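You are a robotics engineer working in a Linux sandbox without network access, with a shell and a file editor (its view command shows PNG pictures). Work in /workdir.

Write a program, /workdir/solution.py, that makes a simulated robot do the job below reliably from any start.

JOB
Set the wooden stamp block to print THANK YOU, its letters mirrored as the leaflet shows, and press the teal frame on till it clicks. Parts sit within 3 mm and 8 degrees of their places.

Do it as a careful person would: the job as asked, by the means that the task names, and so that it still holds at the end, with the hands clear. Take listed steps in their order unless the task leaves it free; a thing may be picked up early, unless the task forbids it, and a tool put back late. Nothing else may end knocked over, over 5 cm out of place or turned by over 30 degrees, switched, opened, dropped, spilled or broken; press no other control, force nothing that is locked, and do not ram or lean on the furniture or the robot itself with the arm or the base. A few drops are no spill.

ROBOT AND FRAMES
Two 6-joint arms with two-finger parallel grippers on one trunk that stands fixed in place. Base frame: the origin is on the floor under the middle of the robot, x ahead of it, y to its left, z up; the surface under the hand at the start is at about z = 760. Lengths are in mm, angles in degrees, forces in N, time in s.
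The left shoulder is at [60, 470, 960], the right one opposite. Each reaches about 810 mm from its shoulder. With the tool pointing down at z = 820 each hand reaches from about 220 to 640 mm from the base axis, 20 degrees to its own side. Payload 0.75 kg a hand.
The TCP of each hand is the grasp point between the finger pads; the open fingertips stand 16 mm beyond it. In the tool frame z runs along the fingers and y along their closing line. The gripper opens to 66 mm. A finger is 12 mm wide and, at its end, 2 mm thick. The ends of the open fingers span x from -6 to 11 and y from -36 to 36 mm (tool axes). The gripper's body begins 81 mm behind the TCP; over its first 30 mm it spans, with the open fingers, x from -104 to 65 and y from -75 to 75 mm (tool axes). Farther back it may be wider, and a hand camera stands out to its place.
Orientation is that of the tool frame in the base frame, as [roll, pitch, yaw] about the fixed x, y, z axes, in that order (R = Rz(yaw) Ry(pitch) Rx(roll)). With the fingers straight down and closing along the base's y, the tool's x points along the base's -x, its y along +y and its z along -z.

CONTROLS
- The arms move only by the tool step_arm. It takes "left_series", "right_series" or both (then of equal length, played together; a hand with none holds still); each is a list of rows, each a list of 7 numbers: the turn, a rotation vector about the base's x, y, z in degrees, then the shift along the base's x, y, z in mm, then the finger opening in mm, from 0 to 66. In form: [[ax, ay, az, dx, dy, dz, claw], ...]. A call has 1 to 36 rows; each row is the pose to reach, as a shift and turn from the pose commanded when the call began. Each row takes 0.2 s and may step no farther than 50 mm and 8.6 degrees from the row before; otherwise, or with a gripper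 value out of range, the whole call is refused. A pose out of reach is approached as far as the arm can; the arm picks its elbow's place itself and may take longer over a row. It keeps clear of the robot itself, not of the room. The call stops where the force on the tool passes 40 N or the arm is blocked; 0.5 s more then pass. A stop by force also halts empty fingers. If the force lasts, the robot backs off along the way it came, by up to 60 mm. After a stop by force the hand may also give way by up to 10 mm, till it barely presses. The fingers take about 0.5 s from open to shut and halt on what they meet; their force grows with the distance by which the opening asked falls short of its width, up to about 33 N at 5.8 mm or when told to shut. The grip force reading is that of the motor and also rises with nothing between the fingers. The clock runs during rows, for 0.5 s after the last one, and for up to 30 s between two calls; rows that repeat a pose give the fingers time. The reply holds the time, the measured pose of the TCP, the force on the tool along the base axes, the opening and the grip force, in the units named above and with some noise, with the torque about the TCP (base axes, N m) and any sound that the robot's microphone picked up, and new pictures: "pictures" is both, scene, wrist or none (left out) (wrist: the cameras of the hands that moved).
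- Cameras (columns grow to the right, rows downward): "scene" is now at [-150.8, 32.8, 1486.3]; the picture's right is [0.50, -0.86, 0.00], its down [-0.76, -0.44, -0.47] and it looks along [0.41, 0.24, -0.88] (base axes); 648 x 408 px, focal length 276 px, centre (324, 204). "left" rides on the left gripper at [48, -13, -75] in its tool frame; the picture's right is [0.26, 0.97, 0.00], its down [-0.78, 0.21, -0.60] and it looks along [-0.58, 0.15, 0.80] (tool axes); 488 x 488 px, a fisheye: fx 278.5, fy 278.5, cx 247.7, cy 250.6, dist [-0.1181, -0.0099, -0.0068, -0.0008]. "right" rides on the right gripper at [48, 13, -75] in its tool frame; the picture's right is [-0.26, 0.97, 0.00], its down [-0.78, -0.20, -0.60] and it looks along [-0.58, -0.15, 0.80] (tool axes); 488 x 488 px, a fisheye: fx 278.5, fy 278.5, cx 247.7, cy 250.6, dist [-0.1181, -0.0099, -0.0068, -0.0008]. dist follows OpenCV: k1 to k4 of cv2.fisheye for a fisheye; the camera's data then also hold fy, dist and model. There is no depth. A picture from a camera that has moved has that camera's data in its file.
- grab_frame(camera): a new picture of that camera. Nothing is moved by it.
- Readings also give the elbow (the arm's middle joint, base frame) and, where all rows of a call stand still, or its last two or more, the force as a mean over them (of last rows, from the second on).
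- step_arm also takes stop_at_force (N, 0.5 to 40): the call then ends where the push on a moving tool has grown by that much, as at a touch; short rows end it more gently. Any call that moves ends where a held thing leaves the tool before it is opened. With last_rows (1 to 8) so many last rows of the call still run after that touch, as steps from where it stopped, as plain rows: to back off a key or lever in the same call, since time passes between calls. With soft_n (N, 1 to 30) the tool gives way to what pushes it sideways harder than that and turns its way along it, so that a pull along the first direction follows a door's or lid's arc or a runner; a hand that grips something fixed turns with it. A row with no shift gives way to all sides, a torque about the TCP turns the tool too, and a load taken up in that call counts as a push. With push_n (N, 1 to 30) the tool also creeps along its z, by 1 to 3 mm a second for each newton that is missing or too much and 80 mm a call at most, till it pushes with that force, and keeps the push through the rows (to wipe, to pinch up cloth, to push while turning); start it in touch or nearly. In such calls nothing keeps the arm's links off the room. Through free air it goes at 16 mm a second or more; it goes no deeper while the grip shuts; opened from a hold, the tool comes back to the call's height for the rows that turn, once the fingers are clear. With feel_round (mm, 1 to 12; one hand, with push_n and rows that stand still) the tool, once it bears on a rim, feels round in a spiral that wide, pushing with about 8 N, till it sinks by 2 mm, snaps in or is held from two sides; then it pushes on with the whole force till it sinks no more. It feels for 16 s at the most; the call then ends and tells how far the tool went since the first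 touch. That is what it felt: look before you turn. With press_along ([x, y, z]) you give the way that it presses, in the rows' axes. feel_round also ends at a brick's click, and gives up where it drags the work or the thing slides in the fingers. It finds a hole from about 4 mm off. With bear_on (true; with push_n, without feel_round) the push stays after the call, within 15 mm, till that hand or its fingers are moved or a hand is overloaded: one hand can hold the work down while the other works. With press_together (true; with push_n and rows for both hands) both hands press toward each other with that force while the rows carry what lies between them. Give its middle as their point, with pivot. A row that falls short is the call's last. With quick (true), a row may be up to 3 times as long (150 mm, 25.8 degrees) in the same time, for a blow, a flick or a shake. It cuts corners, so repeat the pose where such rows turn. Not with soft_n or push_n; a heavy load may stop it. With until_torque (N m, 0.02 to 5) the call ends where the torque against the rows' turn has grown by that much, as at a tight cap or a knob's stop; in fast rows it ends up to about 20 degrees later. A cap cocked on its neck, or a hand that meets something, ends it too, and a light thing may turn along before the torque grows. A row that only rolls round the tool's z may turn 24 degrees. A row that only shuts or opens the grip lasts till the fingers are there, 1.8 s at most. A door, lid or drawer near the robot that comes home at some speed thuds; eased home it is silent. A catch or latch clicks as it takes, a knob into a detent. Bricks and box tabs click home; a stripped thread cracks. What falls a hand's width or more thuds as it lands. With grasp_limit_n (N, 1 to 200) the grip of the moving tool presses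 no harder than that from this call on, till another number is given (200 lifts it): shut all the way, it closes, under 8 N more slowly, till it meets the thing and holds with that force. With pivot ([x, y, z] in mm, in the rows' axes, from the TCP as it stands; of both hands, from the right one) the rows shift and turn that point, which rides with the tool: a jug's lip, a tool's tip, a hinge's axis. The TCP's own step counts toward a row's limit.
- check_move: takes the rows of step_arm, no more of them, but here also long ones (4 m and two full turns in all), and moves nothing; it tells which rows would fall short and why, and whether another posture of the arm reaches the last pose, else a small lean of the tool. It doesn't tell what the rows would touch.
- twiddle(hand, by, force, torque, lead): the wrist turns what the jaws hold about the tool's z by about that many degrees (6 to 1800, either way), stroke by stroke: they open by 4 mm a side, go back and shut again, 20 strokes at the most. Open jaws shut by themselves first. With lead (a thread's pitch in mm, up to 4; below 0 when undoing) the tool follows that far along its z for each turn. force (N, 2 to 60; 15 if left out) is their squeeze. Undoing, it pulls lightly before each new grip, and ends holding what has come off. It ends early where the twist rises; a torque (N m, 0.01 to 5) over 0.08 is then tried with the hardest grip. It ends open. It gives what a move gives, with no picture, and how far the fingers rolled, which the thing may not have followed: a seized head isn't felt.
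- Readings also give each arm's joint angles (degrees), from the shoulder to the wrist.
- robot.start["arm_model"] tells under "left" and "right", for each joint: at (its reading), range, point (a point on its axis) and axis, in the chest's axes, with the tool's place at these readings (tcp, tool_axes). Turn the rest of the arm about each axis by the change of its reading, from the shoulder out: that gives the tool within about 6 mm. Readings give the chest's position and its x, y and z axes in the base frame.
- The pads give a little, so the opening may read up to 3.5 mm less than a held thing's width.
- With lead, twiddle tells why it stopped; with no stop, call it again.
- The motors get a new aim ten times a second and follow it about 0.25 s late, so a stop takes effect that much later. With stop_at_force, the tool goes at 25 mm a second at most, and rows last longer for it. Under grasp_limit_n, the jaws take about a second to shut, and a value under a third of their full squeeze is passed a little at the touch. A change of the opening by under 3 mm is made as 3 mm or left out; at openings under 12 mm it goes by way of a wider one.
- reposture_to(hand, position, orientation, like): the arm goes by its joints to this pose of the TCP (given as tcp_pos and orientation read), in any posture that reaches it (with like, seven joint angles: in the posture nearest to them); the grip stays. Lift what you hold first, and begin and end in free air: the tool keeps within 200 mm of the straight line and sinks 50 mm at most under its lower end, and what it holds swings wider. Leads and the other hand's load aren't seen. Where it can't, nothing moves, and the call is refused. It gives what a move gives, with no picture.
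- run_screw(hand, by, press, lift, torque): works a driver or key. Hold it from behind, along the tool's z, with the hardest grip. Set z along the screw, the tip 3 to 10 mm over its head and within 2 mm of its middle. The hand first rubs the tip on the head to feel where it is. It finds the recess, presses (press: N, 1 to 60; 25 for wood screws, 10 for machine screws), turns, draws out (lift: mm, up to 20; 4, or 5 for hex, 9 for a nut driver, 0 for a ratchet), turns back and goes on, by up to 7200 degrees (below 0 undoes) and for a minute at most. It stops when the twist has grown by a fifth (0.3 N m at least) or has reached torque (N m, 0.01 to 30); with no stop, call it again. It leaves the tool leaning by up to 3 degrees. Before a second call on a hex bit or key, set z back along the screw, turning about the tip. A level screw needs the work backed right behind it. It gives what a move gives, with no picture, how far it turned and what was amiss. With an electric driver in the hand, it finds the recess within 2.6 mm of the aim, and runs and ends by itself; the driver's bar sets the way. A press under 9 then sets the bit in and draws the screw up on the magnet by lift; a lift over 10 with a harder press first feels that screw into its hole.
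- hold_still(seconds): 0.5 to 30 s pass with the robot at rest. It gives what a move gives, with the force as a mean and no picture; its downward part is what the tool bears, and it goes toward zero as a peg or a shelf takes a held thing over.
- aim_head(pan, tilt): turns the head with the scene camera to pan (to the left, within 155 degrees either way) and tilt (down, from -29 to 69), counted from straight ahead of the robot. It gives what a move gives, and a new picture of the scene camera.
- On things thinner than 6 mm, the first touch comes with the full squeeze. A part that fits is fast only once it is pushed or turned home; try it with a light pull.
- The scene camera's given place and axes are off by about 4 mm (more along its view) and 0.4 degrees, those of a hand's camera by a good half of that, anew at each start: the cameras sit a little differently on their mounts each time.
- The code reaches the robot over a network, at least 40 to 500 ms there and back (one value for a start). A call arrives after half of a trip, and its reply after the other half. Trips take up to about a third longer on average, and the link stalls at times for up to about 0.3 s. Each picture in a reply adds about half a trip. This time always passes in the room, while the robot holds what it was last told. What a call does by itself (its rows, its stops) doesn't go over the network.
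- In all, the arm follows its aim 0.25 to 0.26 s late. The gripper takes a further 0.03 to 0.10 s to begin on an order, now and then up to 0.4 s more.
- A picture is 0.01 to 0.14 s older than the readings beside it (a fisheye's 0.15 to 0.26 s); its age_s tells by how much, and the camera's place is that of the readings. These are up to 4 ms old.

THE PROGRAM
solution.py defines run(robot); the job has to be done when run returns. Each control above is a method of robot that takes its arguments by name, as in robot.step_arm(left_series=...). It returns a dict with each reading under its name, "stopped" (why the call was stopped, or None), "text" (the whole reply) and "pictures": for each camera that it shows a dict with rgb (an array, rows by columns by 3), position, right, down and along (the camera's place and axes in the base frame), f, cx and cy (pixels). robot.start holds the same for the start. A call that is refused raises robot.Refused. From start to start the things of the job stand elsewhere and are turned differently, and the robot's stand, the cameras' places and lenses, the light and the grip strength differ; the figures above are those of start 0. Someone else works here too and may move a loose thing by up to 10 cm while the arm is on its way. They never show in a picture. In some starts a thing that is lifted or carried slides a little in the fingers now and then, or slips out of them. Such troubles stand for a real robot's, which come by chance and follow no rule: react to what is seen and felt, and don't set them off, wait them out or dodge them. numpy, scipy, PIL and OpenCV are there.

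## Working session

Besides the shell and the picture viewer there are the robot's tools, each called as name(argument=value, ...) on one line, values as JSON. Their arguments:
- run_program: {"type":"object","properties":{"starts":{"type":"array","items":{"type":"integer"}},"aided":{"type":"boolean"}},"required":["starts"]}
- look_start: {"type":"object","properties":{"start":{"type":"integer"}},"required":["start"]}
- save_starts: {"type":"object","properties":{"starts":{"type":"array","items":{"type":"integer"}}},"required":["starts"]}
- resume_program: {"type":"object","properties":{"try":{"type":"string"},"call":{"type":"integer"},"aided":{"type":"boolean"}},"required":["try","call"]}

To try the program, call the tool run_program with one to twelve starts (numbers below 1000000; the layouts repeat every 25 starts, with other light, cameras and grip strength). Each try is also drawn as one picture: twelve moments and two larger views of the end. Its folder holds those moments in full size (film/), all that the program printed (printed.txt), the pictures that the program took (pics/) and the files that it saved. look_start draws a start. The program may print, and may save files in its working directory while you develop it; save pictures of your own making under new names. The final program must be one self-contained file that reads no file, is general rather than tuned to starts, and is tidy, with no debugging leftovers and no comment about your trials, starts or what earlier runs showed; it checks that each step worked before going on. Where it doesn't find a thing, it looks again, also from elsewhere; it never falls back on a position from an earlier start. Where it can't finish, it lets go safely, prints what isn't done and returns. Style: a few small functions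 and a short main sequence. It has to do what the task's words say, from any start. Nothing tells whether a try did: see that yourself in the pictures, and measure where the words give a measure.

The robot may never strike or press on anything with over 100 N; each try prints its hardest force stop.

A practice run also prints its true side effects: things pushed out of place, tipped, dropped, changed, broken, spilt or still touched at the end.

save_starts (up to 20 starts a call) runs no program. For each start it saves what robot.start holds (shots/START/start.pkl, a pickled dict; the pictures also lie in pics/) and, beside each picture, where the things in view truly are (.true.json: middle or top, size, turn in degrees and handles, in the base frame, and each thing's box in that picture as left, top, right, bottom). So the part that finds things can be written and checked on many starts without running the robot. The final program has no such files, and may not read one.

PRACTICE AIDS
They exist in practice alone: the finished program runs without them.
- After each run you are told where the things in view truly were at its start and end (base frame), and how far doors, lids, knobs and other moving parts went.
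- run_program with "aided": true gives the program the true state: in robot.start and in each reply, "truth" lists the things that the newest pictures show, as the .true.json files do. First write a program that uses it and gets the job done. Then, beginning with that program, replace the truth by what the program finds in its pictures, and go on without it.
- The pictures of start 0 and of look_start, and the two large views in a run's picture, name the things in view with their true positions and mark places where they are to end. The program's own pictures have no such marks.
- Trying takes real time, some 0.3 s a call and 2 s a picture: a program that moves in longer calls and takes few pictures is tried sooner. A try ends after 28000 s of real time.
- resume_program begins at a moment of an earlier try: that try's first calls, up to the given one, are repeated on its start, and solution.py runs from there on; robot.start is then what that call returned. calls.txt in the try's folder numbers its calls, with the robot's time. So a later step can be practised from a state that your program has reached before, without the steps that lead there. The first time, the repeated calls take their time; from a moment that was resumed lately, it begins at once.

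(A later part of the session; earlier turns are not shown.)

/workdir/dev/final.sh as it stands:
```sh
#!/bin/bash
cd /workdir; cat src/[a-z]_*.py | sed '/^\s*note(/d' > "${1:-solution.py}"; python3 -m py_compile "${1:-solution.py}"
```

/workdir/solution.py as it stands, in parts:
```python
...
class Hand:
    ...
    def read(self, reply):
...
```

```bash
cd /workdir && cat src/b_geom.py src/c_model.py src/d_fit.py src/f_find.py
```

```text
# ---------------------------------------------------------------- poses

inv = np.linalg.inv
norm = np.linalg.norm
UP = np.array([0.0, 0.0, 1.0])


def pose(shift=(0, 0, 0), turn=(0, 0, 0)):
    """A pose from a shift and a rotation vector."""
    T = np.eye(4)
    T[:3, :3] = Rotation.from_rotvec(np.array(turn, float), degrees=True).as_matrix()
    T[:3, 3] = shift
    return T


def flat(x, y, z, yaw=0.0):
    return pose((x, y, z), (0, 0, yaw))


def pose_of_axes(origin, axes):
    u, _, v = np.linalg.svd(np.column_stack(axes))
    T = pose(origin)
    T[:3, :3] = u @ v
    return T


def turn_of(T):
    return Rotation.from_matrix(T[:3, :3]).as_rotvec(degrees=True)


def yaw_of(T):
    return math.degrees(math.atan2(T[1, 0] - T[0, 1], T[0, 0] + T[1, 1]))


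def tilt_of(T):
    return math.degrees(math.acos(np.clip(T[2, 2], -1, 1)))


def wrap(angle, period=360):
    return (angle + period / 2) % period - period / 2


def put(T, points):
    return np.asarray(points, float) @ T[:3, :3].T + T[:3, 3]


def unit(v):
    return v / (norm(v, axis=-1, keepdims=True) + 1e-9)


# ---------------------------------------------------------------- shapes

TABLE = 760.0
BLOCK_HEIGHT, POCKET_DEPTH, LETTER_HEIGHT, FRAME_HEIGHT = 24.0, 6.0, 24.0, 9.5
# How a colour changes from outside an outline to inside it; ANY is any change.
WOOD, BRIGHT, DARK, RED, TEAL, ANY = ((0.8, 0, -0.8), (0.5, 0.5, 0), (-0.33, -0.33, -0.33),
                                      (0.9, -1.4, 0.5), (-1.5, 1, 0.5), (0, 0, 0))


def rectangle(half_x, half_y, x=0, y=0):
    return np.array([(-1, -1), (1, -1), (1, 1), (-1, 1)]) * (half_x, half_y) + (x, y)


def arc(half_x, half_y, start, end, y=0):
    angle = np.radians(np.linspace(start, end, 1 + abs(end - start) // 20))
    return [(half_x * math.cos(a), y + half_y * math.sin(a)) for a in angle]


def box(half_x, half_y, low, high):
    return np.array([(x, y, z) for x, y in rectangle(half_x, half_y) for z in (low, high)], float)


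def edge(start, end, face_a, face_b, tint, gap):
    """Points along an edge, each with its two faces' normals and its tint."""
    start, end = np.array(start, float), np.array(end, float)
    count = max(1, int(norm(end - start) / gap) - 1)
    return [(start + (end - start) * (k + 1) / (count + 1), face_a, face_b, tint) for k in range(count)]


def rim(polygon, z, tint, gap, facing=UP):
    """The edges between a level face and its walls; a hole runs clockwise."""
    corners = np.array([(x, y, z) for x, y in polygon], float)
    return [point for a, b in zip(corners, np.roll(corners, -1, 0))
            for point in edge(a, b, facing, unit(np.cross(b - a, UP)), tint, gap)]


def uprights(half_x, half_y, low, high, tint, gap):
    return [point for x, y in rectangle(half_x, half_y)
            for point in edge((x, y, low), (x, y, high), (np.sign(x), 0, 0), (0, np.sign(y), 0), tint, gap)]


def mirrored(half):
    return half + [(-x, y) for x, y in half[::-1] if x]


# The raised letters as seen from above, that is mirrored.
GLYPHS = {
    "T": [mirrored([(1.2, -6.9), (1.2, 4.45), (5.7, 4.45), (5.7, 6.8)])],
    "H": [mirrored([(3, -0.9), (3, -6.9), (5.8, -6.9), (5.8, 6.8), (3, 6.8), (3, 1.4)])],
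    "A": [mirrored([(2.3, -3.5), (3.6, -6.9), (6.3, -6.9), (1.35, 6.8)]), [(-1.7, -1.15), (0, 4.6), (1.7, -1.15)]],
    "N": [[(-5.8, -6.9), (-2.8, -6.9), (3.35, 3.75), (3.35, -6.9), (5.8, -6.9), (5.8, 6.8), (2.8, 6.8),
           (-3.35, -3.85), (-3.35, 6.8), (-5.8, 6.8)]],
    "K": [[(6.2, -6.9), (6.2, 6.8), (3.6, 6.8), (3.6, 0.2), (-2.5, 6.8), (-5.85, 6.8), (0.1, 0.9), (-6.3, -6.9),
           (-3.2, -6.9), (1.7, -0.8), (3.6, -2), (3.6, -6.9)]],
    "Y": [mirrored([(1.3, -6.9), (1.3, -1.35), (6.2, 6.8), (3.45, 6.8), (0, 0.8)])],
    "O": [arc(6.6, 6.9, 0, 340), arc(3.7, 4.6, 340, 0)],
    "U": [arc(5.85, 5.4, 180, 360, -1.6) + [(5.85, 6.8), (3.15, 6.8)] + arc(3.15, 3.1, 360, 180, -1.6)
          + [(-3.15, 6.8), (-5.85, 6.8)]],
}
FOOT = rim(rectangle(9, 9), 0, ANY, 1, -UP) + uprights(9, 9, 0, 3.5, ANY, 0.8)
BODY = uprights(7.1, 7.8, 10, 22, ANY, 2) + rim(rectangle(7.1, 7.8), 22, ANY, 2)
RELIEF = {name: [(point, top, unit(wall - 0.2 * UP), tint) for part in parts
                 for point, top, wall, tint in rim(part, LETTER_HEIGHT, RED, 0.8)]
          for name, parts in GLYPHS.items()}
LETTERS = {name: np.array(FOOT + BODY + relief) for name, relief in RELIEF.items()}
HELD_LETTERS = {name: np.array(FOOT + relief) for name, relief in RELIEF.items()}
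# The block and the frame have their origins in the middle of their top faces.
BLOCK = np.array(rim(rectangle(59, 44), -1.3, WOOD, 3) + rim(rectangle(59, 44), -BLOCK_HEIGHT, WOOD, 6, -UP)
                 + uprights(59, 44, -BLOCK_HEIGHT, 0, WOOD, 4)
                 + [point for x in range(-42, 43, 21) for y in (-26, 26)
                    for point in rim(rectangle(9.5, 9.5, x, y)[::-1], -0.3, BRIGHT, 2.4)])
FRAME = np.array(rim(rectangle(62.5, 47.5), -0.6, TEAL, 3) + rim(rectangle(62.5, 47.5), -9, TEAL, 3, -UP)
                 + [point for y in (-26, 26) for z, facing in ((0, UP), (-1, -UP))
                    for point in rim(rectangle(49.9, 8.4, 0, y)[::-1], z, TEAL, 3, facing)])


def finger(side, opening):
    """Corners of a wedge finger in the tool frame: inner and outer, at the tip and 46 mm back."""
    return np.array([(x, side * (opening / 2 + y), z) for x, y, z in (
        (8.8, 0, 16), (-1, 0, 16), (8.8, 1.7, 16), (-1, 1.7, 16),
        (17.7, 2.4, -30), (-13.8, 2.4, -30), (17.7, 22.2, -30), (-13.8, 22.2, -30))])


def finger_edges(opening):
    edges = []
    for side in (-1, 1):
        c = finger(side, opening)
        inner, outer = unit(np.array((0, -side, -0.05))), unit(np.array((0, side, 0.45)))
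        front, back = unit(np.array((1, 0, 0.19))), unit(np.array((-1, 0, 0.28)))
        edges += (edge(c[0], c[1], inner, UP, DARK, 1) + edge(c[1], (c[1] + c[5]) / 2, inner, back, DARK, 2)
                  + edge(c[2], (c[2] + c[6]) / 2, front, outer, DARK, 2))
    return np.array(edges)


def hand_parts(opening):
    """Convex pieces of the gripper that its own camera sees."""
    parts = []
    for side in (-1, 1):
        knuckle = [(x, side * (opening / 2 + y), z) for y in (4.5, 32)
                   for x, z in ((18, -30), (28, -36), (36, -52), (30, -72), (-20, -72), (-14, -30))]
        parts += [finger(side, opening), knuckle]
    return parts


# ---------------------------------------------------------------- pictures

class View:
    """A picture with its camera, and a mask of what stands in the way."""

    def __init__(self, picture):
        self.lens = picture
        rgb = np.asarray(picture["rgb"], np.float32)
        pale = rgb.min(2) * (rgb.max(2) < 250)
        white = np.median(rgb[pale >= np.percentile(pale, 90)], axis=0) + 1
        self.rgb = rgb * np.clip(white.mean() / white, 0.75, 1.33)
        self.camera = pose_of_axes(picture["position"], [picture[k] for k in ("right", "down", "along")])
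        self.hidden = np.zeros(self.rgb.shape[:2], np.float32)

    def pixels(self, points):
        lens, p = self.lens, put(inv(self.camera), points)
        side = norm(p[..., :2], axis=-1) + 1e-9
        angle = np.minimum(np.arctan2(side, p[..., 2]), 1.35)
        if "dist" in lens:
            radius = angle * (1 + sum(k * angle ** (2 * i + 2) for i, k in enumerate(lens["dist"])))
        else:
            radius = np.tan(angle)
        scale = lens["f"], lens.get("fy", lens["f"])
        return p[..., :2] * (radius / side)[..., None] * scale + (lens["cx"], lens["cy"])

    def sample(self, image, uv, outside=0):
        return cv2.remap(image, uv.astype(np.float32), None, cv2.INTER_LINEAR,
                         borderValue=(outside,) * 3)

    def plan(self, centre, half, step):
        """The level plane through centre as seen from above: colours, what is seen, places."""
        ticks = np.arange(-half, half + step / 2, step)
        places = np.dstack([*np.meshgrid(ticks, ticks), np.zeros((len(ticks),) * 2)]) + centre
        uv = self.pixels(places)
        colours = self.sample(self.rgb, uv)
        return colours, (self.sample(self.hidden, uv, 1) < 0.5) & (colours.max(2) > 8), places

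    def behind(self, bodies, margin=3):
        """This view with convex bodies, each given by its corners, standing in the way."""
        mask, share = np.zeros(self.hidden.shape, np.uint8), np.linspace(0, 1, 7)[:, None, None, None]
        for corners in bodies:
            uv = self.pixels(corners[:, None] * share + corners[None] * (1 - share)).reshape(-1, 2)
            cv2.fillConvexPoly(mask, cv2.convexHull(np.int32(uv.round())), 1)
        view = copy.copy(self)
        view.hidden = np.maximum(self.hidden, cv2.dilate(mask, np.ones((2 * margin + 1,) * 2)))
        return view


def edge_peaks(view, uv, normal, tint, reach):
    """Offsets and strengths of the clearest edges across each outline point."""
    steps = np.arange(-reach - 3, reach + 3.1, 0.5)
    line = uv[:, None] + steps[:, None] * normal[:, None]
    along = (normal[:, ::-1] * (1, -1))[:, None]
    colours = sum(view.sample(view.rgb, line + k * along) for k in (-1.2, 0, 1.2)) / 3
    slope = -2 * gaussian_filter1d(colours, 1.6, axis=1, order=1)
    slope = np.where(tint.any(1)[:, None], np.einsum("nsc,nc->ns", slope, tint), norm(slope, axis=2) / 2)
    contrast = slope / (gaussian_filter1d(colours.max(2), 4, axis=1) + 25)
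    a, b, c = slope[:, :-2], slope[:, 1:-1], slope[:, 2:]
    peak = (b > a) & (b >= c) & (abs(steps[1:-1]) <= reach) & (view.sample(view.hidden, line, 1)[:, 1:-1] < 0.5)
    offset = steps[1:-1] + 0.25 * (a - c) / np.where(peak, a - 2 * b + c, -1)
    contrast = np.where(peak, np.maximum(contrast[:, 1:-1], 0), 0)
    order = np.argsort(-contrast, axis=1)[:, :4]
    contrast = np.take_along_axis(contrast, order, 1)
    return np.take_along_axis(offset, order, 1), contrast ** 2 / (contrast ** 2 + 0.045 ** 2)


def seen_outline(view, T, edges):
    """The model's visible outline: pixels, outward normals, tints, pixels per unit of pose."""
    point, face_a, face_b, tint = edges.transpose(1, 0, 2)
    sight = unit(put(inv(T), view.camera[:3, 3]) - point)
    cos_a, cos_b = (face_a * sight).sum(1), (face_b * sight).sum(1)
    uv = view.pixels(put(T, point))
    keep = (np.minimum(cos_a, cos_b) < 0.04) & (np.maximum(cos_a, cos_b) > 0.15)
    keep &= view.sample(view.hidden, uv[None], 1)[0] < 0.5
    flow = np.stack([view.pixels(put(T, point + step)) - uv for step in np.eye(3) * 0.1], 2) * 10
    normal = unit(np.einsum("nij,nj->ni", flow, np.cross(face_a, face_b)))[:, ::-1] * (1, -1)
    gain = np.einsum("ni,nij->nj", normal, flow)
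    sign = np.sign((gain * np.where((cos_a < cos_b)[:, None], face_a, face_b)).sum(1))[:, None]
    gain = np.hstack([gain, np.radians(np.cross(point, gain))]) * sign
    return uv[keep], (normal * sign)[keep], tint[keep], gain[keep]


def fit(view, T, edges, spread):
    """Lay a model on the picture's edges, near T; spread is T's doubt (3 shifts, 3 turns).

    Gives the pose and the share of the outline that found an edge.
    """
    spread, total, share = np.array(spread, float), np.zeros(6), 0.0
    guesses = np.random.default_rng(0).normal(size=(120, 6)) * spread
    guesses[0] = 0
    for width, count in ((1, 120), (0.4, 40), (0.1, 1)):
        uv, normal, tint, gain = seen_outline(view, T, edges)
        if len(uv) < 12:
            return T, 0.0
        doubt = float(np.median(norm(gain * spread, axis=1))) * width
        offset, strength = edge_peaks(view, uv, normal, tint, int(min(30, 4 + 2.5 * doubt)))
        step = guesses[:count] * width
        for radius in np.geomspace(max(1.2, min(5, 0.7 * doubt)), 0.8, 7):
            miss = offset - (step @ gain.T)[..., None]
            vote = strength * np.exp(-0.5 * (miss / radius) ** 2)
            weight = vote.max(2) / radius ** 2
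            miss = (vote * miss).sum(2) / (vote.sum(2) + 1e-9)
            lhs = (weight[:, None] * gain.T) @ gain + np.diag(spread ** -2)
            rhs = (weight * miss) @ gain - (total + step) / spread ** 2
            step = step + np.linalg.solve(lhs, rhs[..., None])[..., 0]
        k = np.argmax(vote.max(2).sum(1) - 0.5 * (((total + step) / spread) ** 2).sum(1))
        T, total, share = T @ pose(step[k, :3], step[k, 3:]), total + step[k], vote[k].max(1).mean()
    return T, float(share)


def best(fits):
    return max(fits, key=lambda pose_and_share: pose_and_share[1])

# ---------------------------------------------------------------- finding things

def is_wood(r, g, b):
    return (r > 1.55 * b + 6) & (r > 1.15 * g) & (g > 1.12 * b)


def is_teal(r, g, b):
    return (g > 1.3 * r + 5) & (b > 0.9 * g) & (b < 1.3 * g)


def is_green(r, g, b):
    return (g > 1.15 * r + 2) & (b < 1.02 * g) & (g < 130)


def redness(colours):
    return colours @ (1, -1.6, 0.6) / (colours[..., 0] + 30)


def slabs(view, centre, half, test, size):
    """Likely poses of a rectangle of one colour at the height of centre, the best first."""
    colours, seen, places = view.plan(centre, half, 3)
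    votes = np.float32(np.where(test(*colours.transpose(2, 0, 1)), 1, -1) * seen)
    reach = int(norm(size) / 6) + 8
    x, y = np.mgrid[-reach:reach + 1, -reach:reach + 1][::-1] * 3.0
    scores, yaws = [], np.arange(0, 180, 5)
    for cos, sin in zip(np.cos(np.radians(yaws)), np.sin(np.radians(yaws))):
        outside = np.maximum(abs(x * cos + y * sin) - size[0] / 2, abs(y * cos - x * sin) - size[1] / 2)
        inside, ring = outside < 0, (outside > 0) & (outside < 20)
        kernel = np.float32(inside / inside.sum() - 0.5 * ring / ring.sum())
        scores.append(cv2.filter2D(votes, -1, kernel, borderType=cv2.BORDER_CONSTANT))
    score, found = np.max(scores, 0), []
    while score.max() > 0.45 and len(found) < 3:
        at = np.unravel_index(score.argmax(), score.shape)
        found.append(flat(*places[at], yaws[np.argmax(np.array(scores)[:, at[0], at[1]])]))
        score[norm(places - places[at], axis=2) < 50] = 0
    return found


def centred(patches):
    patches = np.reshape(patches, (len(patches), -1))
    return unit(patches - patches.mean(1, keepdims=True))


def glyph_patch(parts, yaw):
    image = np.zeros((115, 115), np.float32)
    polygons = [put(flat(0, 0, 0, yaw), [(x, y, 0) for x, y in part])[:, :2] for part in parts]
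    cv2.fillPoly(image, [np.int32((p * 5 + 57).round()) for p in polygons], 1)
    return cv2.GaussianBlur(image, (0, 0), 3)[2::5, 2::5]


GLYPH_YAWS = np.arange(0, 360, 10)
GLYPH_PATCHES = centred([glyph_patch(parts, yaw) for parts in GLYPHS.values() for yaw in GLYPH_YAWS])


def read_glyph(view, spot):
    """For each letter, how well it matches the red mark at spot, and its pose if it is that letter."""
    grid = np.dstack([*np.meshgrid(*[np.arange(-11, 12.0)] * 2), np.zeros((23, 23))])
    trials = [(spot + (x, y, 0), scale) for x in np.linspace(-2.4, 2.4, 7) for y in np.linspace(-2.4, 2.4, 7)
              for scale in (0.88, 1, 1.13)]
    uv = view.pixels(np.vstack([place + grid * scale for place, scale in trials]))
    patches = np.maximum(redness(view.sample(view.rgb, uv)), 0).reshape(len(trials), -1)
    match = (centred(patches) @ GLYPH_PATCHES.T).reshape(len(trials), len(GLYPHS), -1)
    readings = {}
    for name, scores in zip(GLYPHS, match.transpose(1, 0, 2)):
        trial, yaw = np.unravel_index(scores.argmax(), scores.shape)
        readings[name] = scores.max(), flat(*trials[trial][0] - LETTER_HEIGHT * UP, GLYPH_YAWS[yaw])
    return readings


def red_marks(view, centre, half):
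    """Middles of the whole red marks of about a glyph's size, taken to lie at the height of centre."""
    colours, seen, places = view.plan(centre, half, 1)
    red = cv2.GaussianBlur(np.float32(redness(colours)), (0, 0), 0.8) * seen
    count, labels, stats, _ = cv2.connectedComponentsWithStats(
        cv2.morphologyEx(np.uint8(red > 0.17), cv2.MORPH_CLOSE, np.ones((3, 3))))
    marks = []
    for label in range(1, count):
        points = np.float32(places[labels == label][:, :2])
        if len(points) >= 12 and stats[label, 2:4].max() < 28 and abs(points - centre[:2]).max() < half - 0.5:
            marks.append(np.r_[cv2.minEnclosingCircle(points)[0], centre[2]])
    return marks
```

```bash
cd /workdir && cp -r src dev/src_042 && dev/final.sh && grep -n "note(\|debug\|import pickle\|open(" solution.py; awk 'length>120' solution.py | wc -l; wc -l solution.py; python3 - <<'E'
import ast,re
s=open('/workdir/solution.py').read()
t=ast.parse(s)
names=set()
for n in ast.walk(t):
    if isinstance(n,(ast.FunctionDef,ast.ClassDef)): names.add(n.name)
for n in t.body:
    if isinstance(n,ast.Assign):
        for x in ast.walk(n.targets[0]):
            if isinstance(x,ast.Name): names.add(x.id)
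for n in sorted(names):
    if len(re.findall(r'\b'+n+r'\b',s))<2: print('unused',n)
E
python3 -m pyflakes solution.py 2>/dev/null; cp solution.py dev/solution_043.py
```

```text
0
1137 solution.py
unused run
```

run_program(starts=[646,647,648,649,650,651,652,653,654,655,656,657])

```text
start 646: the program ran to its end; ended at 959 s after 463 calls; force stops 0; side effects: none; picture: runs/043_start646/film.png
truly, at the start (base frame, mm): wooden stamp block middle [436.0, 110.0, 772.0], turned -35.0 degrees; letter a block middle [475.0, -69.0, 776.0], turned -91.0 degrees; letter h block middle [474.0, -117.0, 776.0], turned -91.0 degrees; letter k block middle [473.0, -165.0, 776.0], turned -91.0 degrees; letter n block middle [471.0, -213.0, 776.0], turned -91.0 degrees; letter o block middle [425.0, -68.0, 776.0], turned -91.0 degrees; letter t block middle [424.0, -116.0, 776.0], turned -91.0 degrees; letter u block middle [423.0, -164.0, 776.0], turned -91.0 degrees; letter y block middle [421.0, -212.0, 776.0], turned -91.0 degrees; teal keeper frame middle [427.0, 307.0, 772.0], turned -151.0 degrees; green type tray middle [448.0, -141.0, 765.0], turned -91.0 degrees; scalloped lunch box front wall middle [363.0, -552.0, 913.0], turned to 71.9 degrees (shut 0.0, open 90.0); scalloped lunch box left front flap middle [456.0, -579.0, 900.0], turned to 82.5 degrees (shut 0.0, open 90.0); scalloped lunch box right front flap middle [272.0, -587.0, 899.0], turned to 82.6 degrees (shut 0.0, open 90.0); scalloped lunch box middle [365.0, -603.0, 820.0], turned -178.0 degrees
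truly, at the end (base frame, mm): wooden stamp block middle [433.0, 103.0, 772.0], turned -37.0 degrees; letter a block middle [448.0, 123.0, 790.0], turned -37.0 degrees; letter k block middle [415.0, 148.0, 790.0], turned -37.0 degrees; letter n block middle [432.0, 136.0, 790.0], turned -37.0 degrees; letter o block middle [417.0, 82.0, 790.0], turned -37.0 degrees; letter t block middle [482.0, 98.0, 790.0], turned -37.0 degrees; letter u block middle [400.0, 94.0, 790.0], turned -37.0 degrees; letter y block middle [434.0, 69.0, 790.0], turned -37.0 degrees; teal keeper frame middle [433.0, 103.0, 788.0], turned 143.0 degrees; green type tray middle [448.0, -141.0, 765.0], turned -91.0 degrees; scalloped lunch box front wall middle [363.0, -552.0, 913.0], turned to 71.9 degrees (shut 0.0, open 90.0); scalloped lunch box right front flap middle [272.0, -587.0, 899.0], turned to 82.6 degrees (shut 0.0, open 90.0); scalloped lunch box left front flap middle [456.0, -579.0, 900.0], turned to 82.5 degrees (shut 0.0, open 90.0); scalloped lunch box middle [365.0, -603.0, 820.0], turned -178.0 degrees; scalloped lunch box right wall middle [265.0, -629.0, 845.0], turned to 69.4 degrees (shut 0.0, open 90.0); rubber stamp middle [605.0, -495.0, 799.0], turned -82.0 degrees
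truly, parts that move: scalloped lunch box front wall turns from 0 (shut) to 90 (open) degrees: 71.9 at the start, 71.9 to 71.9 on the way, 71.9 at the end; scalloped lunch box left front flap turns from 0 (shut) to 90 (open) degrees: 82.5 at the start, 82.5 to 82.5 on the way, 82.5 at the end; scalloped lunch box right front flap turns from 0 (shut) to 90 (open) degrees: 82.6 at the start, 82.6 to 82.6 on the way, 82.6 at the end; scalloped lunch box right wall turns from 0 (shut) to 90 (open) degrees: 69.4 at the start, 69.4 to 69.4 on the way, 69.4 at the end; scalloped lunch box left wall turns from 0 (shut) to 90 (open) degrees: 69 at the start, 69 to 69 on the way, 69 at the end
The frame has clicked home.

start 647: the program ran to its end; ended at 1003 s after 499 calls; force stops 0; side effects: none; picture: runs/043_start647/film.png
truly, at the start (base frame, mm): wooden stamp block middle [480.0, 151.0, 772.0], turned 161.0 degrees; letter a block middle [470.0, 22.0, 776.0], turned -90.0 degrees; letter h block middle [470.0, -26.0, 776.0], turned -90.0 degrees; letter k block middle [470.0, -74.0, 776.0], turned -90.0 degrees; letter n block middle [470.0, -122.0, 776.0], turned -90.0 degrees; letter o block middle [420.0, 22.0, 776.0], turned -90.0 degrees; letter t block middle [420.0, -26.0, 776.0], turned -90.0 degrees; letter u block middle [420.0, -74.0, 776.0], turned -90.0 degrees; letter y block middle [420.0, -122.0, 776.0], turned -90.0 degrees; teal keeper frame middle [385.0, 364.0, 770.0], turned 77.0 degrees; green type tray middle [445.0, -50.0, 765.0], turned -90.0 degrees; scalloped lunch box front wall middle [363.0, -452.0, 913.0], turned to 71.9 degrees (shut 0.0, open 90.0); scalloped lunch box right front flap middle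 [272.0, -487.0, 899.0], turned to 82.6 degrees (shut 0.0, open 90.0); scalloped lunch box left front flap middle [457.0, -479.0, 900.0], turned to 82.5 degrees (shut 0.0, open 90.0); scalloped lunch box middle [365.0, -503.0, 820.0], turned -178.0 degrees; scalloped lunch box right wall middle [265.0, -529.0, 845.0], turned to 69.4 degrees (shut 0.0, open 90.0)
truly, at the end (base frame, mm): wooden stamp block middle [484.0, 136.0, 772.0], turned 158.0 degrees; letter a block middle [494.0, 160.0, 790.0], turned -23.0 degrees; letter k block middle [455.0, 176.0, 790.0], turned -23.0 degrees; letter n block middle [475.0, 168.0, 790.0], turned -23.0 degrees; letter o block middle [474.0, 112.0, 790.0], turned -22.0 degrees; letter t block middle [533.0, 145.0, 790.0], turned -22.0 degrees; letter u block middle [455.0, 120.0, 790.0], turned -22.0 degrees; letter y block middle [494.0, 104.0, 790.0], turned -22.0 degrees; teal keeper frame middle [484.0, 136.0, 788.0], turned 158.0 degrees; scalloped lunch box front wall middle [363.0, -452.0, 913.0], turned to 71.9 degrees (shut 0.0, open 90.0); scalloped lunch box right front flap middle [272.0, -487.0, 899.0], turned to 82.6 degrees (shut 0.0, open 90.0); scalloped lunch box middle [365.0, -503.0, 820.0], turned -178.0 degrees; scalloped lunch box right wall middle [265.0, -529.0, 845.0], turned to 69.4 degrees (shut 0.0, open 90.0); scalloped lunch box left wall middle [468.0, -521.0, 845.0], turned to 69.0 degrees (shut 0.0, open 90.0); green type tray middle [445.0, -50.0, 765.0], turned -90.0 degrees; rubber stamp middle [605.0, -395.0, 799.0], turned -82.0 degrees
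truly, parts that move: scalloped lunch box front wall turns from 0 (shut) to 90 (open) degrees: 71.9 at the start, 71.9 to 71.9 on the way, 71.9 at the end; scalloped lunch box right front flap turns from 0 (shut) to 90 (open) degrees: 82.6 at the start, 82.6 to 82.6 on the way, 82.6 at the end; scalloped lunch box left front flap turns from 0 (shut) to 90 (open) degrees: 82.5 at the start, 82.5 to 82.5 on the way, 82.5 at the end; scalloped lunch box right wall turns from 0 (shut) to 90 (open) degrees: 69.4 at the start, 69.4 to 69.4 on the way, 69.4 at the end; scalloped lunch box left wall turns from 0 (shut) to 90 (open) degrees: 69 at the start, 69 to 69 on the way, 69 at the end
Mishap: the block does not stay in its place.
Mishap: the left arm was stopped: stopped in row 3 (left hand): the held thing left the tool; the commanded pose is now the measured one.
The frame has clicked home.

start 648: the program ran to its end; ended at 893 s after 465 calls; force stops 1, the hardest at 40 N; side effects: none; picture: runs/043_start648/film.png
truly, at the start (base frame, mm): wooden stamp block middle [445.0, 85.0, 772.0], turned -106.0 degrees; letter a block middle [474.0, -73.0, 776.0], turned -94.0 degrees; letter h block middle [471.0, -121.0, 776.0], turned -94.0 degrees; letter k block middle [468.0, -169.0, 776.0], turned -94.0 degrees; letter n block middle [465.0, -217.0, 776.0], turned -94.0 degrees; letter o block middle [425.0, -70.0, 776.0], turned -94.0 degrees; letter t block middle [421.0, -118.0, 776.0], turned -94.0 degrees; letter u block middle [418.0, -166.0, 776.0], turned -94.0 degrees; letter y block middle [415.0, -214.0, 776.0], turned -94.0 degrees; teal keeper frame middle [457.0, 252.0, 772.0], turned 111.0 degrees; scalloped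 lunch box front wall middle [363.0, -552.0, 913.0], turned to 71.9 degrees (shut 0.0, open 90.0); green type tray middle [445.0, -144.0, 765.0], turned -94.0 degrees; scalloped lunch box right front flap middle [272.0, -587.0, 899.0], turned to 82.6 degrees (shut 0.0, open 90.0); scalloped lunch box left front flap middle [456.0, -579.0, 900.0], turned to 82.5 degrees (shut 0.0, open 90.0)
truly, at the end (base frame, mm): wooden stamp block middle [477.0, 72.0, 772.0], turned -105.0 degrees; letter a block middle [502.0, 65.0, 790.0], turned -105.0 degrees; letter h block middle [497.0, 45.0, 790.0], turned -105.0 degrees; letter k block middle [512.0, 106.0, 790.0], turned -105.0 degrees; letter n block middle [507.0, 85.0, 790.0], turned -104.0 degrees; letter o block middle [452.0, 79.0, 790.0], turned -105.0 degrees; letter t block middle [491.0, 25.0, 790.0], turned -105.0 degrees; letter u block middle [457.0, 99.0, 790.0], turned -105.0 degrees; letter y block middle [447.0, 58.0, 790.0], turned -105.0 degrees; teal keeper frame middle [477.0, 72.0, 788.0], turned 75.0 degrees; green type tray middle [445.0, -144.0, 765.0], turned -94.0 degrees; scalloped lunch box front wall middle [363.0, -552.0, 913.0], turned to 71.9 degrees (shut 0.0, open 90.0); scalloped lunch box right front flap middle [272.0, -587.0, 899.0], turned to 82.6 degrees (shut 0.0, open 90.0); scalloped lunch box left front flap middle [456.0, -579.0, 900.0], turned to 82.5 degrees (shut 0.0, open 90.0); scalloped lunch box middle [365.0, -603.0, 820.0], turned -178.0 degrees; scalloped lunch box right wall middle [265.0, -629.0, 845.0], turned to 69.4 degrees (shut 0.0, open 90.0)
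truly, parts that move: scalloped lunch box front wall turns from 0 (shut) to 90 (open) degrees: 71.9 at the start, 71.9 to 71.9 on the way, 71.9 at the end; scalloped lunch box right front flap turns from 0 (shut) to 90 (open) degrees: 82.6 at the start, 82.6 to 82.6 on the way, 82.6 at the end; scalloped lunch box left front flap turns from 0 (shut) to 90 (open) degrees: 82.5 at the start, 82.5 to 82.5 on the way, 82.5 at the end; scalloped lunch box right wall turns from 0 (shut) to 90 (open) degrees: 69.4 at the start, 69.4 to 69.4 on the way, 69.4 at the end; scalloped lunch box left wall turns from 0 (shut) to 90 (open) degrees: 69 at the start, 69 to 69 on the way, 69 at the end
Mishap: K was not where it had been.
The frame has clicked home.

start 649: the program ran to its end; ended at 857 s after 395 calls; force stops 0; side effects: none; picture: runs/043_start649/film.png
truly, at the start (base frame, mm): wooden stamp block middle [479.0, 176.0, 772.0], turned -129.0 degrees; letter a block middle [472.0, 19.0, 776.0], turned -90.0 degrees; letter h block middle [473.0, -29.0, 776.0], turned -90.0 degrees; letter k block middle [473.0, -77.0, 776.0], turned -90.0 degrees; letter n block middle [473.0, -125.0, 776.0], turned -90.0 degrees; letter o block middle [422.0, 19.0, 776.0], turned -90.0 degrees; letter t block middle [423.0, -29.0, 776.0], turned -90.0 degrees; letter u block middle [423.0, -77.0, 776.0], turned -90.0 degrees; letter y block middle [423.0, -125.0, 776.0], turned -90.0 degrees; teal keeper frame middle [370.0, 403.0, 770.0], turned 7.0 degrees; green type tray middle [448.0, -53.0, 765.0], turned -90.0 degrees; scalloped lunch box front wall middle [363.0, -452.0, 913.0], turned to 71.9 degrees (shut 0.0, open 90.0); scalloped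 lunch box right front flap middle [272.0, -487.0, 899.0], turned to 82.6 degrees (shut 0.0, open 90.0); scalloped lunch box left front flap middle [457.0, -479.0, 900.0], turned to 82.5 degrees (shut 0.0, open 90.0); scalloped lunch box middle [365.0, -503.0, 820.0], turned -178.0 degrees; scalloped lunch box right wall middle [265.0, -529.0, 845.0], turned to 69.4 degrees (shut 0.0, open 90.0)
truly, at the end (base frame, mm): wooden stamp block middle [487.0, 176.0, 772.0], turned -128.0 degrees; letter a block middle [507.0, 160.0, 790.0], turned -128.0 degrees; letter h block middle [494.0, 143.0, 790.0], turned -128.0 degrees; letter k block middle [533.0, 192.0, 790.0], turned -128.0 degrees; letter n block middle [520.0, 176.0, 790.0], turned -128.0 degrees; letter o block middle [466.0, 192.0, 790.0], turned -128.0 degrees; letter t block middle [481.0, 127.0, 790.0], turned -128.0 degrees; letter u block middle [479.0, 208.0, 790.0], turned -128.0 degrees; letter y block middle [453.0, 175.0, 790.0], turned -128.0 degrees; teal keeper frame middle [487.0, 176.0, 788.0], turned -128.0 degrees; scalloped lunch box front wall middle [363.0, -452.0, 913.0], turned to 71.9 degrees (shut 0.0, open 90.0); scalloped lunch box right front flap middle [272.0, -487.0, 899.0], turned to 82.6 degrees (shut 0.0, open 90.0); scalloped lunch box left front flap middle [457.0, -479.0, 900.0], turned to 82.5 degrees (shut 0.0, open 90.0); scalloped lunch box middle [365.0, -503.0, 820.0], turned -178.0 degrees; scalloped lunch box right wall middle [265.0, -529.0, 845.0], turned to 69.4 degrees (shut 0.0, open 90.0); scalloped lunch box left wall middle [468.0, -521.0, 845.0], turned to 69.0 degrees (shut 0.0, open 90.0)
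truly, parts that move: scalloped lunch box front wall turns from 0 (shut) to 90 (open) degrees: 71.9 at the start, 71.9 to 71.9 on the way, 71.9 at the end; scalloped lunch box right front flap turns from 0 (shut) to 90 (open) degrees: 82.6 at the start, 82.6 to 82.6 on the way, 82.6 at the end; scalloped lunch box left front flap turns from 0 (shut) to 90 (open) degrees: 82.5 at the start, 82.5 to 82.5 on the way, 82.5 at the end; scalloped lunch box right wall turns from 0 (shut) to 90 (open) degrees: 69.4 at the start, 69.4 to 69.4 on the way, 69.4 at the end; scalloped lunch box left wall turns from 0 (shut) to 90 (open) degrees: 69 at the start, 69 to 69 on the way, 69 at the end
Mishap: N was not where it had been.
The frame has clicked home.

start 650: the program ran to its end; ended at 852 s after 402 calls; force stops 0; side effects: none; picture: runs/043_start650/film.png
truly, at the start (base frame, mm): wooden stamp block middle [437.0, 171.0, 772.0], turned -90.0 degrees; letter a block middle [470.0, 22.0, 776.0], turned -90.0 degrees; letter h block middle [470.0, -26.0, 776.0], turned -90.0 degrees; letter k block middle [470.0, -74.0, 776.0], turned -90.0 degrees; letter n block middle [470.0, -122.0, 776.0], turned -90.0 degrees; letter o block middle [420.0, 22.0, 776.0], turned -90.0 degrees; letter t block middle [420.0, -26.0, 776.0], turned -90.0 degrees; letter u block middle [420.0, -74.0, 776.0], turned -90.0 degrees; letter y block middle [420.0, -122.0, 776.0], turned -90.0 degrees; teal keeper frame middle [369.0, 420.0, 770.0], turned 148.0 degrees; green type tray middle [445.0, -50.0, 765.0], turned -90.0 degrees; scalloped lunch box front wall middle [363.0, -452.0, 913.0], turned to 71.9 degrees (shut 0.0, open 90.0); scalloped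 lunch box right front flap middle [272.0, -487.0, 899.0], turned to 82.6 degrees (shut 0.0, open 90.0); scalloped lunch box left front flap middle [456.0, -479.0, 900.0], turned to 82.5 degrees (shut 0.0, open 90.0)
truly, at the end (base frame, mm): wooden stamp block middle [439.0, 172.0, 772.0], turned -90.0 degrees; letter a block middle [464.0, 171.0, 790.0], turned -90.0 degrees; letter h block middle [465.0, 151.0, 790.0], turned -90.0 degrees; letter k block middle [465.0, 213.0, 790.0], turned -90.0 degrees; letter n block middle [465.0, 192.0, 790.0], turned -90.0 degrees; letter o block middle [413.0, 172.0, 790.0], turned -90.0 degrees; letter t block middle [465.0, 130.0, 790.0], turned -90.0 degrees; letter u block middle [413.0, 193.0, 790.0], turned -90.0 degrees; letter y block middle [413.0, 151.0, 790.0], turned -90.0 degrees; teal keeper frame middle [439.0, 172.0, 788.0], turned 90.0 degrees; scalloped lunch box front wall middle [363.0, -452.0, 913.0], turned to 71.9 degrees (shut 0.0, open 90.0); scalloped lunch box right front flap middle [272.0, -487.0, 899.0], turned to 82.6 degrees (shut 0.0, open 90.0); scalloped lunch box left front flap middle [456.0, -479.0, 900.0], turned to 82.5 degrees (shut 0.0, open 90.0); scalloped lunch box middle [365.0, -503.0, 820.0], turned -178.0 degrees; scalloped lunch box right wall middle [265.0, -529.0, 845.0], turned to 69.4 degrees (shut 0.0, open 90.0); scalloped lunch box left wall middle [468.0, -521.0, 845.0], turned to 69.0 degrees (shut 0.0, open 90.0)
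truly, parts that move: scalloped lunch box front wall turns from 0 (shut) to 90 (open) degrees: 71.9 at the start, 71.9 to 71.9 on the way, 71.9 at the end; scalloped lunch box right front flap turns from 0 (shut) to 90 (open) degrees: 82.6 at the start, 82.6 to 82.6 on the way, 82.6 at the end; scalloped lunch box left front flap turns from 0 (shut) to 90 (open) degrees: 82.5 at the start, 82.5 to 82.5 on the way, 82.5 at the end; scalloped lunch box right wall turns from 0 (shut) to 90 (open) degrees: 69.4 at the start, 69.4 to 69.4 on the way, 69.4 at the end; scalloped lunch box left wall turns from 0 (shut) to 90 (open) degrees: 69 at the start, 69 to 69 on the way, 69 at the end
Mishap: Y was not where it had been.
The frame has clicked home.

start 651: the program ran to its end; ended at 1036 s after 425 calls; force stops 0; side effects: none; picture: runs/043_start651/film.png
truly, at the start (base frame, mm): wooden stamp block middle [396.0, 110.0, 772.0], turned -8.0 degrees; letter a block middle [470.0, -28.0, 776.0], turned -90.0 degrees; letter h block middle [470.0, -76.0, 776.0], turned -90.0 degrees; letter k block middle [470.0, -124.0, 776.0], turned -90.0 degrees; letter n block middle [470.0, -172.0, 776.0], turned -90.0 degrees; letter o block middle [420.0, -28.0, 776.0], turned -90.0 degrees; letter t block middle [420.0, -76.0, 776.0], turned -90.0 degrees; letter u block middle [420.0, -124.0, 776.0], turned -90.0 degrees; letter y block middle [420.0, -172.0, 776.0], turned -90.0 degrees; teal keeper frame middle [399.0, 288.0, 770.0], turned -8.0 degrees; green type tray middle [445.0, -100.0, 765.0], turned -90.0 degrees; scalloped lunch box front wall middle [363.0, -502.0, 913.0], turned to 71.9 degrees (shut 0.0, open 90.0); scalloped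 lunch box right front flap middle [272.0, -537.0, 899.0], turned to 82.6 degrees (shut 0.0, open 90.0); scalloped lunch box left front flap middle [456.0, -529.0, 900.0], turned to 82.5 degrees (shut 0.0, open 90.0)
truly, at the end (base frame, mm): wooden stamp block middle [404.0, 104.0, 772.0], turned -9.0 degrees; letter a block middle [408.0, 130.0, 790.0], turned -9.0 degrees; letter k block middle [366.0, 136.0, 790.0], turned -9.0 degrees; letter n block middle [387.0, 133.0, 790.0], turned -9.0 degrees; letter o block middle [400.0, 78.0, 790.0], turned -9.0 degrees; letter t block middle [449.0, 124.0, 790.0], turned -9.0 degrees; letter u block middle [379.0, 82.0, 790.0], turned -9.0 degrees; teal keeper frame middle [404.0, 104.0, 788.0], turned -9.0 degrees; scalloped lunch box front wall middle [363.0, -502.0, 913.0], turned to 71.9 degrees (shut 0.0, open 90.0); scalloped lunch box right front flap middle [272.0, -537.0, 899.0], turned to 82.6 degrees (shut 0.0, open 90.0); green type tray middle [445.0, -100.0, 765.0], turned -90.0 degrees; scalloped lunch box left front flap middle [456.0, -529.0, 900.0], turned to 82.5 degrees (shut 0.0, open 90.0); scalloped lunch box middle [365.0, -553.0, 820.0], turned -178.0 degrees; scalloped lunch box right wall middle [265.0, -579.0, 845.0], turned to 69.4 degrees (shut 0.0, open 90.0); scalloped lunch box left wall middle [468.0, -571.0, 845.0], turned to 69.0 degrees (shut 0.0, open 90.0); rubber stamp middle [605.0, -445.0, 799.0], turned -82.0 degrees
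truly, parts that move: scalloped lunch box front wall turns from 0 (shut) to 90 (open) degrees: 71.9 at the start, 71.9 to 71.9 on the way, 71.9 at the end; scalloped lunch box right front flap turns from 0 (shut) to 90 (open) degrees: 82.6 at the start, 82.6 to 82.6 on the way, 82.6 at the end; scalloped lunch box left front flap turns from 0 (shut) to 90 (open) degrees: 82.5 at the start, 82.5 to 82.5 on the way, 82.5 at the end; scalloped lunch box right wall turns from 0 (shut) to 90 (open) degrees: 69.4 at the start, 69.4 to 69.4 on the way, 69.4 at the end; scalloped lunch box left wall turns from 0 (shut) to 90 (open) degrees: 69 at the start, 69 to 69 on the way, 69 at the end
Mishap: H was not where it had been.
The frame has clicked home.

start 652: the program ran to its end; ended at 806 s after 396 calls; force stops 0; side effects: none; picture: runs/043_start652/film.png
truly, at the start (base frame, mm): wooden stamp block middle [444.0, 159.0, 772.0], turned 19.0 degrees; letter a block middle [470.0, 22.0, 776.0], turned -90.0 degrees; letter h block middle [470.0, -26.0, 776.0], turned -90.0 degrees; letter k block middle [470.0, -74.0, 776.0], turned -90.0 degrees; letter n block middle [470.0, -122.0, 776.0], turned -90.0 degrees; letter o block middle [420.0, 22.0, 776.0], turned -90.0 degrees; letter t block middle [420.0, -26.0, 776.0], turned -90.0 degrees; letter u block middle [420.0, -74.0, 776.0], turned -90.0 degrees; letter y block middle [420.0, -122.0, 776.0], turned -90.0 degrees; teal keeper frame middle [476.0, 348.0, 773.0], turned 129.0 degrees; green type tray middle [445.0, -50.0, 765.0], turned -90.0 degrees; scalloped lunch box front wall middle [363.0, -452.0, 913.0], turned to 71.9 degrees (shut 0.0, open 90.0); scalloped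 lunch box right front flap middle [272.0, -487.0, 899.0], turned to 82.6 degrees (shut 0.0, open 90.0); scalloped lunch box left front flap middle [456.0, -479.0, 900.0], turned to 82.5 degrees (shut 0.0, open 90.0); scalloped lunch box middle [365.0, -503.0, 820.0], turned -178.0 degrees
truly, at the end (base frame, mm): wooden stamp block middle [435.0, 162.0, 772.0], turned 18.0 degrees; letter a block middle [427.0, 187.0, 790.0], turned 18.0 degrees; letter k block middle [387.0, 174.0, 790.0], turned 18.0 degrees; letter n block middle [407.0, 180.0, 790.0], turned 18.0 degrees; letter o block middle [443.0, 137.0, 790.0], turned 18.0 degrees; letter t block middle [467.0, 200.0, 790.0], turned 18.0 degrees; letter u block middle [423.0, 131.0, 790.0], turned 18.0 degrees; letter y block middle [463.0, 144.0, 790.0], turned 18.0 degrees; teal keeper frame middle [435.0, 162.0, 788.0], turned -162.0 degrees; scalloped lunch box front wall middle [363.0, -452.0, 913.0], turned to 71.9 degrees (shut 0.0, open 90.0); scalloped lunch box right front flap middle [272.0, -487.0, 899.0], turned to 82.6 degrees (shut 0.0, open 90.0); scalloped lunch box middle [365.0, -503.0, 820.0], turned -178.0 degrees; scalloped lunch box right wall middle [265.0, -529.0, 845.0], turned to 69.4 degrees (shut 0.0, open 90.0); scalloped lunch box left wall middle [468.0, -521.0, 845.0], turned to 69.0 degrees (shut 0.0, open 90.0); green type tray middle [445.0, -50.0, 765.0], turned -90.0 degrees; rubber stamp middle [605.0, -395.0, 799.0], turned -82.0 degrees
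truly, parts that move: scalloped lunch box front wall turns from 0 (shut) to 90 (open) degrees: 71.9 at the start, 71.9 to 71.9 on the way, 71.9 at the end; scalloped lunch box right front flap turns from 0 (shut) to 90 (open) degrees: 82.6 at the start, 82.6 to 82.6 on the way, 82.6 at the end; scalloped lunch box left front flap turns from 0 (shut) to 90 (open) degrees: 82.5 at the start, 82.5 to 82.5 on the way, 82.5 at the end; scalloped lunch box right wall turns from 0 (shut) to 90 (open) degrees: 69.4 at the start, 69.4 to 69.4 on the way, 69.4 at the end; scalloped lunch box left wall turns from 0 (shut) to 90 (open) degrees: 69 at the start, 69 to 69 on the way, 69 at the end
The frame has clicked home.

start 653: the program ran to its end; ended at 843 s after 429 calls; force stops 0; side effects: none; picture: runs/043_start653/film.png
truly, at the start (base frame, mm): wooden stamp block middle [454.0, 162.0, 772.0], turned 155.0 degrees; letter a block middle [470.0, -28.0, 776.0], turned -90.0 degrees; letter h block middle [470.0, -76.0, 776.0], turned -90.0 degrees; letter k block middle [470.0, -124.0, 776.0], turned -90.0 degrees; letter n block middle [470.0, -172.0, 776.0], turned -90.0 degrees; letter o block middle [420.0, -28.0, 776.0], turned -90.0 degrees; letter t block middle [420.0, -76.0, 776.0], turned -90.0 degrees; letter u block middle [420.0, -124.0, 776.0], turned -90.0 degrees; letter y block middle [420.0, -172.0, 776.0], turned -90.0 degrees; teal keeper frame middle [379.0, 322.0, 770.0], turned -111.0 degrees; green type tray middle [445.0, -100.0, 765.0], turned -90.0 degrees; scalloped lunch box front wall middle [363.0, -502.0, 913.0], turned to 71.9 degrees (shut 0.0, open 90.0); scalloped lunch box right front flap middle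 [272.0, -537.0, 899.0], turned to 82.6 degrees (shut 0.0, open 90.0); scalloped lunch box left front flap middle [456.0, -529.0, 900.0], turned to 82.5 degrees (shut 0.0, open 90.0)
truly, at the end (base frame, mm): wooden stamp block middle [461.0, 158.0, 772.0], turned 151.0 degrees; letter a block middle [473.0, 181.0, 790.0], turned -28.0 degrees; letter h block middle [492.0, 170.0, 790.0], turned -29.0 degrees; letter k block middle [436.0, 200.0, 790.0], turned -29.0 degrees; letter n block middle [455.0, 190.0, 790.0], turned -28.0 degrees; letter o block middle [448.0, 135.0, 790.0], turned -28.0 degrees; letter t block middle [510.0, 160.0, 790.0], turned -29.0 degrees; letter u block middle [430.0, 145.0, 790.0], turned -28.0 degrees; letter y block middle [467.0, 125.0, 790.0], turned -28.0 degrees; teal keeper frame middle [461.0, 158.0, 788.0], turned -29.0 degrees; scalloped lunch box front wall middle [363.0, -502.0, 913.0], turned to 71.9 degrees (shut 0.0, open 90.0); scalloped lunch box right front flap middle [272.0, -537.0, 899.0], turned to 82.6 degrees (shut 0.0, open 90.0); green type tray middle [445.0, -100.0, 765.0], turned -90.0 degrees; scalloped lunch box left front flap middle [456.0, -529.0, 900.0], turned to 82.5 degrees (shut 0.0, open 90.0); scalloped lunch box middle [365.0, -553.0, 820.0], turned -178.0 degrees; scalloped lunch box right wall middle [265.0, -579.0, 845.0], turned to 69.4 degrees (shut 0.0, open 90.0)
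truly, parts that move: scalloped lunch box front wall turns from 0 (shut) to 90 (open) degrees: 71.9 at the start, 71.9 to 71.9 on the way, 71.9 at the end; scalloped lunch box right front flap turns from 0 (shut) to 90 (open) degrees: 82.6 at the start, 82.6 to 82.6 on the way, 82.6 at the end; scalloped lunch box left front flap turns from 0 (shut) to 90 (open) degrees: 82.5 at the start, 82.5 to 82.5 on the way, 82.5 at the end; scalloped lunch box right wall turns from 0 (shut) to 90 (open) degrees: 69.4 at the start, 69.4 to 69.4 on the way, 69.4 at the end; scalloped lunch box left wall turns from 0 (shut) to 90 (open) degrees: 69 at the start, 69 to 69 on the way, 69 at the end
The frame has clicked home.

start 654: the program ran to its end; ended at 957 s after 440 calls; force stops 0; side effects: none; picture: runs/043_start654/film.png
truly, at the start (base frame, mm): wooden stamp block middle [498.0, 174.0, 772.0], turned 35.0 degrees; letter h block middle [468.0, -27.0, 776.0], turned -94.0 degrees; letter k block middle [465.0, -75.0, 776.0], turned -94.0 degrees; letter n block middle [462.0, -123.0, 776.0], turned -94.0 degrees; letter o block middle [421.0, 24.0, 776.0], turned -94.0 degrees; letter t block middle [418.0, -24.0, 776.0], turned -94.0 degrees; letter u block middle [415.0, -72.0, 776.0], turned -94.0 degrees; letter y block middle [412.0, -120.0, 776.0], turned -94.0 degrees; teal keeper frame middle [471.0, 368.0, 773.0], turned -64.0 degrees; green type tray middle [441.0, -50.0, 765.0], turned -94.0 degrees; scalloped lunch box front wall middle [363.0, -452.0, 913.0], turned to 71.9 degrees (shut 0.0, open 90.0); scalloped lunch box right front flap middle [272.0, -487.0, 899.0], turned to 82.6 degrees (shut 0.0, open 90.0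); scalloped lunch box left front flap middle [456.0, -479.0, 900.0], turned to 82.5 degrees (shut 0.0, open 90.0); scalloped lunch box middle [365.0, -503.0, 820.0], turned -178.0 degrees
truly, at the end (base frame, mm): wooden stamp block middle [503.0, 168.0, 772.0], turned 32.0 degrees; letter a block middle [489.0, 190.0, 790.0], turned 32.0 degrees; letter k block middle [454.0, 168.0, 790.0], turned 32.0 degrees; letter n block middle [472.0, 179.0, 790.0], turned 32.0 degrees; letter o block middle [517.0, 146.0, 790.0], turned 32.0 degrees; letter t block middle [525.0, 212.0, 790.0], turned 32.0 degrees; letter u block middle [499.0, 135.0, 790.0], turned 32.0 degrees; letter y block middle [535.0, 157.0, 790.0], turned 32.0 degrees; teal keeper frame middle [503.0, 168.0, 788.0], turned 32.0 degrees; scalloped lunch box front wall middle [363.0, -452.0, 913.0], turned to 71.9 degrees (shut 0.0, open 90.0); scalloped lunch box right front flap middle [272.0, -487.0, 899.0], turned to 82.6 degrees (shut 0.0, open 90.0); scalloped lunch box middle [365.0, -503.0, 820.0], turned -178.0 degrees; scalloped lunch box right wall middle [265.0, -529.0, 845.0], turned to 69.4 degrees (shut 0.0, open 90.0); scalloped lunch box left wall middle [468.0, -521.0, 845.0], turned to 69.0 degrees (shut 0.0, open 90.0); green type tray middle [441.0, -50.0, 765.0], turned -94.0 degrees; rubber stamp middle [605.0, -395.0, 799.0], turned -82.0 degrees
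truly, parts that move: scalloped lunch box front wall turns from 0 (shut) to 90 (open) degrees: 71.9 at the start, 71.9 to 71.9 on the way, 71.9 at the end; scalloped lunch box right front flap turns from 0 (shut) to 90 (open) degrees: 82.6 at the start, 82.6 to 82.6 on the way, 82.6 at the end; scalloped lunch box left front flap turns from 0 (shut) to 90 (open) degrees: 82.5 at the start, 82.5 to 82.5 on the way, 82.5 at the end; scalloped lunch box right wall turns from 0 (shut) to 90 (open) degrees: 69.4 at the start, 69.4 to 69.4 on the way, 69.4 at the end; scalloped lunch box left wall turns from 0 (shut) to 90 (open) degrees: 69 at the start, 69 to 69 on the way, 69 at the end
Mishap: the left arm was stopped: stopped in row 7 (left hand): the held thing left the tool; the commanded pose is now the measured one.
The frame has clicked home.

start 655: the program ran to its end; ended at 904 s after 408 calls; force stops 0; side effects: none; picture: runs/043_start655/film.png
truly, at the start (base frame, mm): wooden stamp block middle [408.0, 168.0, 772.0], turned 66.0 degrees; letter a block middle [470.0, 22.0, 776.0], turned -90.0 degrees; letter h block middle [470.0, -26.0, 776.0], turned -90.0 degrees; letter k block middle [470.0, -74.0, 776.0], turned -90.0 degrees; letter n block middle [470.0, -122.0, 776.0], turned -90.0 degrees; letter o block middle [420.0, 22.0, 776.0], turned -90.0 degrees; letter t block middle [420.0, -26.0, 776.0], turned -90.0 degrees; letter u block middle [420.0, -74.0, 776.0], turned -90.0 degrees; letter y block middle [420.0, -122.0, 776.0], turned -90.0 degrees; teal keeper frame middle [464.0, 351.0, 772.0], turned 86.0 degrees; green type tray middle [445.0, -50.0, 765.0], turned -90.0 degrees; scalloped lunch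 box front wall middle [363.0, -452.0, 913.0], turned to 71.9 degrees (shut 0.0, open 90.0); scalloped lunch box right front flap middle [272.0, -487.0, 899.0], turned to 82.6 degrees (shut 0.0, open 90.0); scalloped lunch box left front flap middle [457.0, -479.0, 900.0], turned to 82.5 degrees (shut 0.0, open 90.0); scalloped lunch box middle [365.0, -503.0, 820.0], turned -178.0 degrees; scalloped lunch box right wall middle [265.0, -529.0, 845.0], turned to 69.4 degrees (shut 0.0, open 90.0)
truly, at the end (base frame, mm): wooden stamp block middle [404.0, 170.0, 772.0], turned 63.0 degrees; letter a block middle [428.0, 158.0, 790.0], turned -116.0 degrees; letter h block middle [418.0, 139.0, 790.0], turned -117.0 degrees; letter k block middle [446.0, 195.0, 790.0], turned -117.0 degrees; letter n block middle [437.0, 177.0, 790.0], turned -117.0 degrees; letter o block middle [381.0, 182.0, 790.0], turned -117.0 degrees; letter t block middle [409.0, 121.0, 790.0], turned -117.0 degrees; letter u block middle [390.0, 200.0, 790.0], turned -117.0 degrees; letter y block middle [372.0, 163.0, 790.0], turned -117.0 degrees; teal keeper frame middle [404.0, 170.0, 788.0], turned 63.0 degrees; scalloped lunch box front wall middle [363.0, -452.0, 913.0], turned to 71.9 degrees (shut 0.0, open 90.0); scalloped lunch box right front flap middle [272.0, -487.0, 899.0], turned to 82.6 degrees (shut 0.0, open 90.0); scalloped lunch box left front flap middle [457.0, -479.0, 900.0], turned to 82.5 degrees (shut 0.0, open 90.0); scalloped lunch box middle [365.0, -503.0, 820.0], turned -178.0 degrees; scalloped lunch box right wall middle [265.0, -529.0, 845.0], turned to 69.4 degrees (shut 0.0, open 90.0); scalloped lunch box left wall middle [468.0, -521.0, 845.0], turned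 to 69.0 degrees (shut 0.0, open 90.0)
truly, parts that move: scalloped lunch box front wall turns from 0 (shut) to 90 (open) degrees: 71.9 at the start, 71.9 to 71.9 on the way, 71.9 at the end; scalloped lunch box right front flap turns from 0 (shut) to 90 (open) degrees: 82.6 at the start, 82.6 to 82.6 on the way, 82.6 at the end; scalloped lunch box left front flap turns from 0 (shut) to 90 (open) degrees: 82.5 at the start, 82.5 to 82.5 on the way, 82.5 at the end; scalloped lunch box right wall turns from 0 (shut) to 90 (open) degrees: 69.4 at the start, 69.4 to 69.4 on the way, 69.4 at the end; scalloped lunch box left wall turns from 0 (shut) to 90 (open) degrees: 69 at the start, 69 to 69 on the way, 69 at the end
The frame has clicked home.

start 656: the program ran to its end; ended at 841 s after 399 calls; force stops 0; side effects: none; picture: runs/043_start656/film.png
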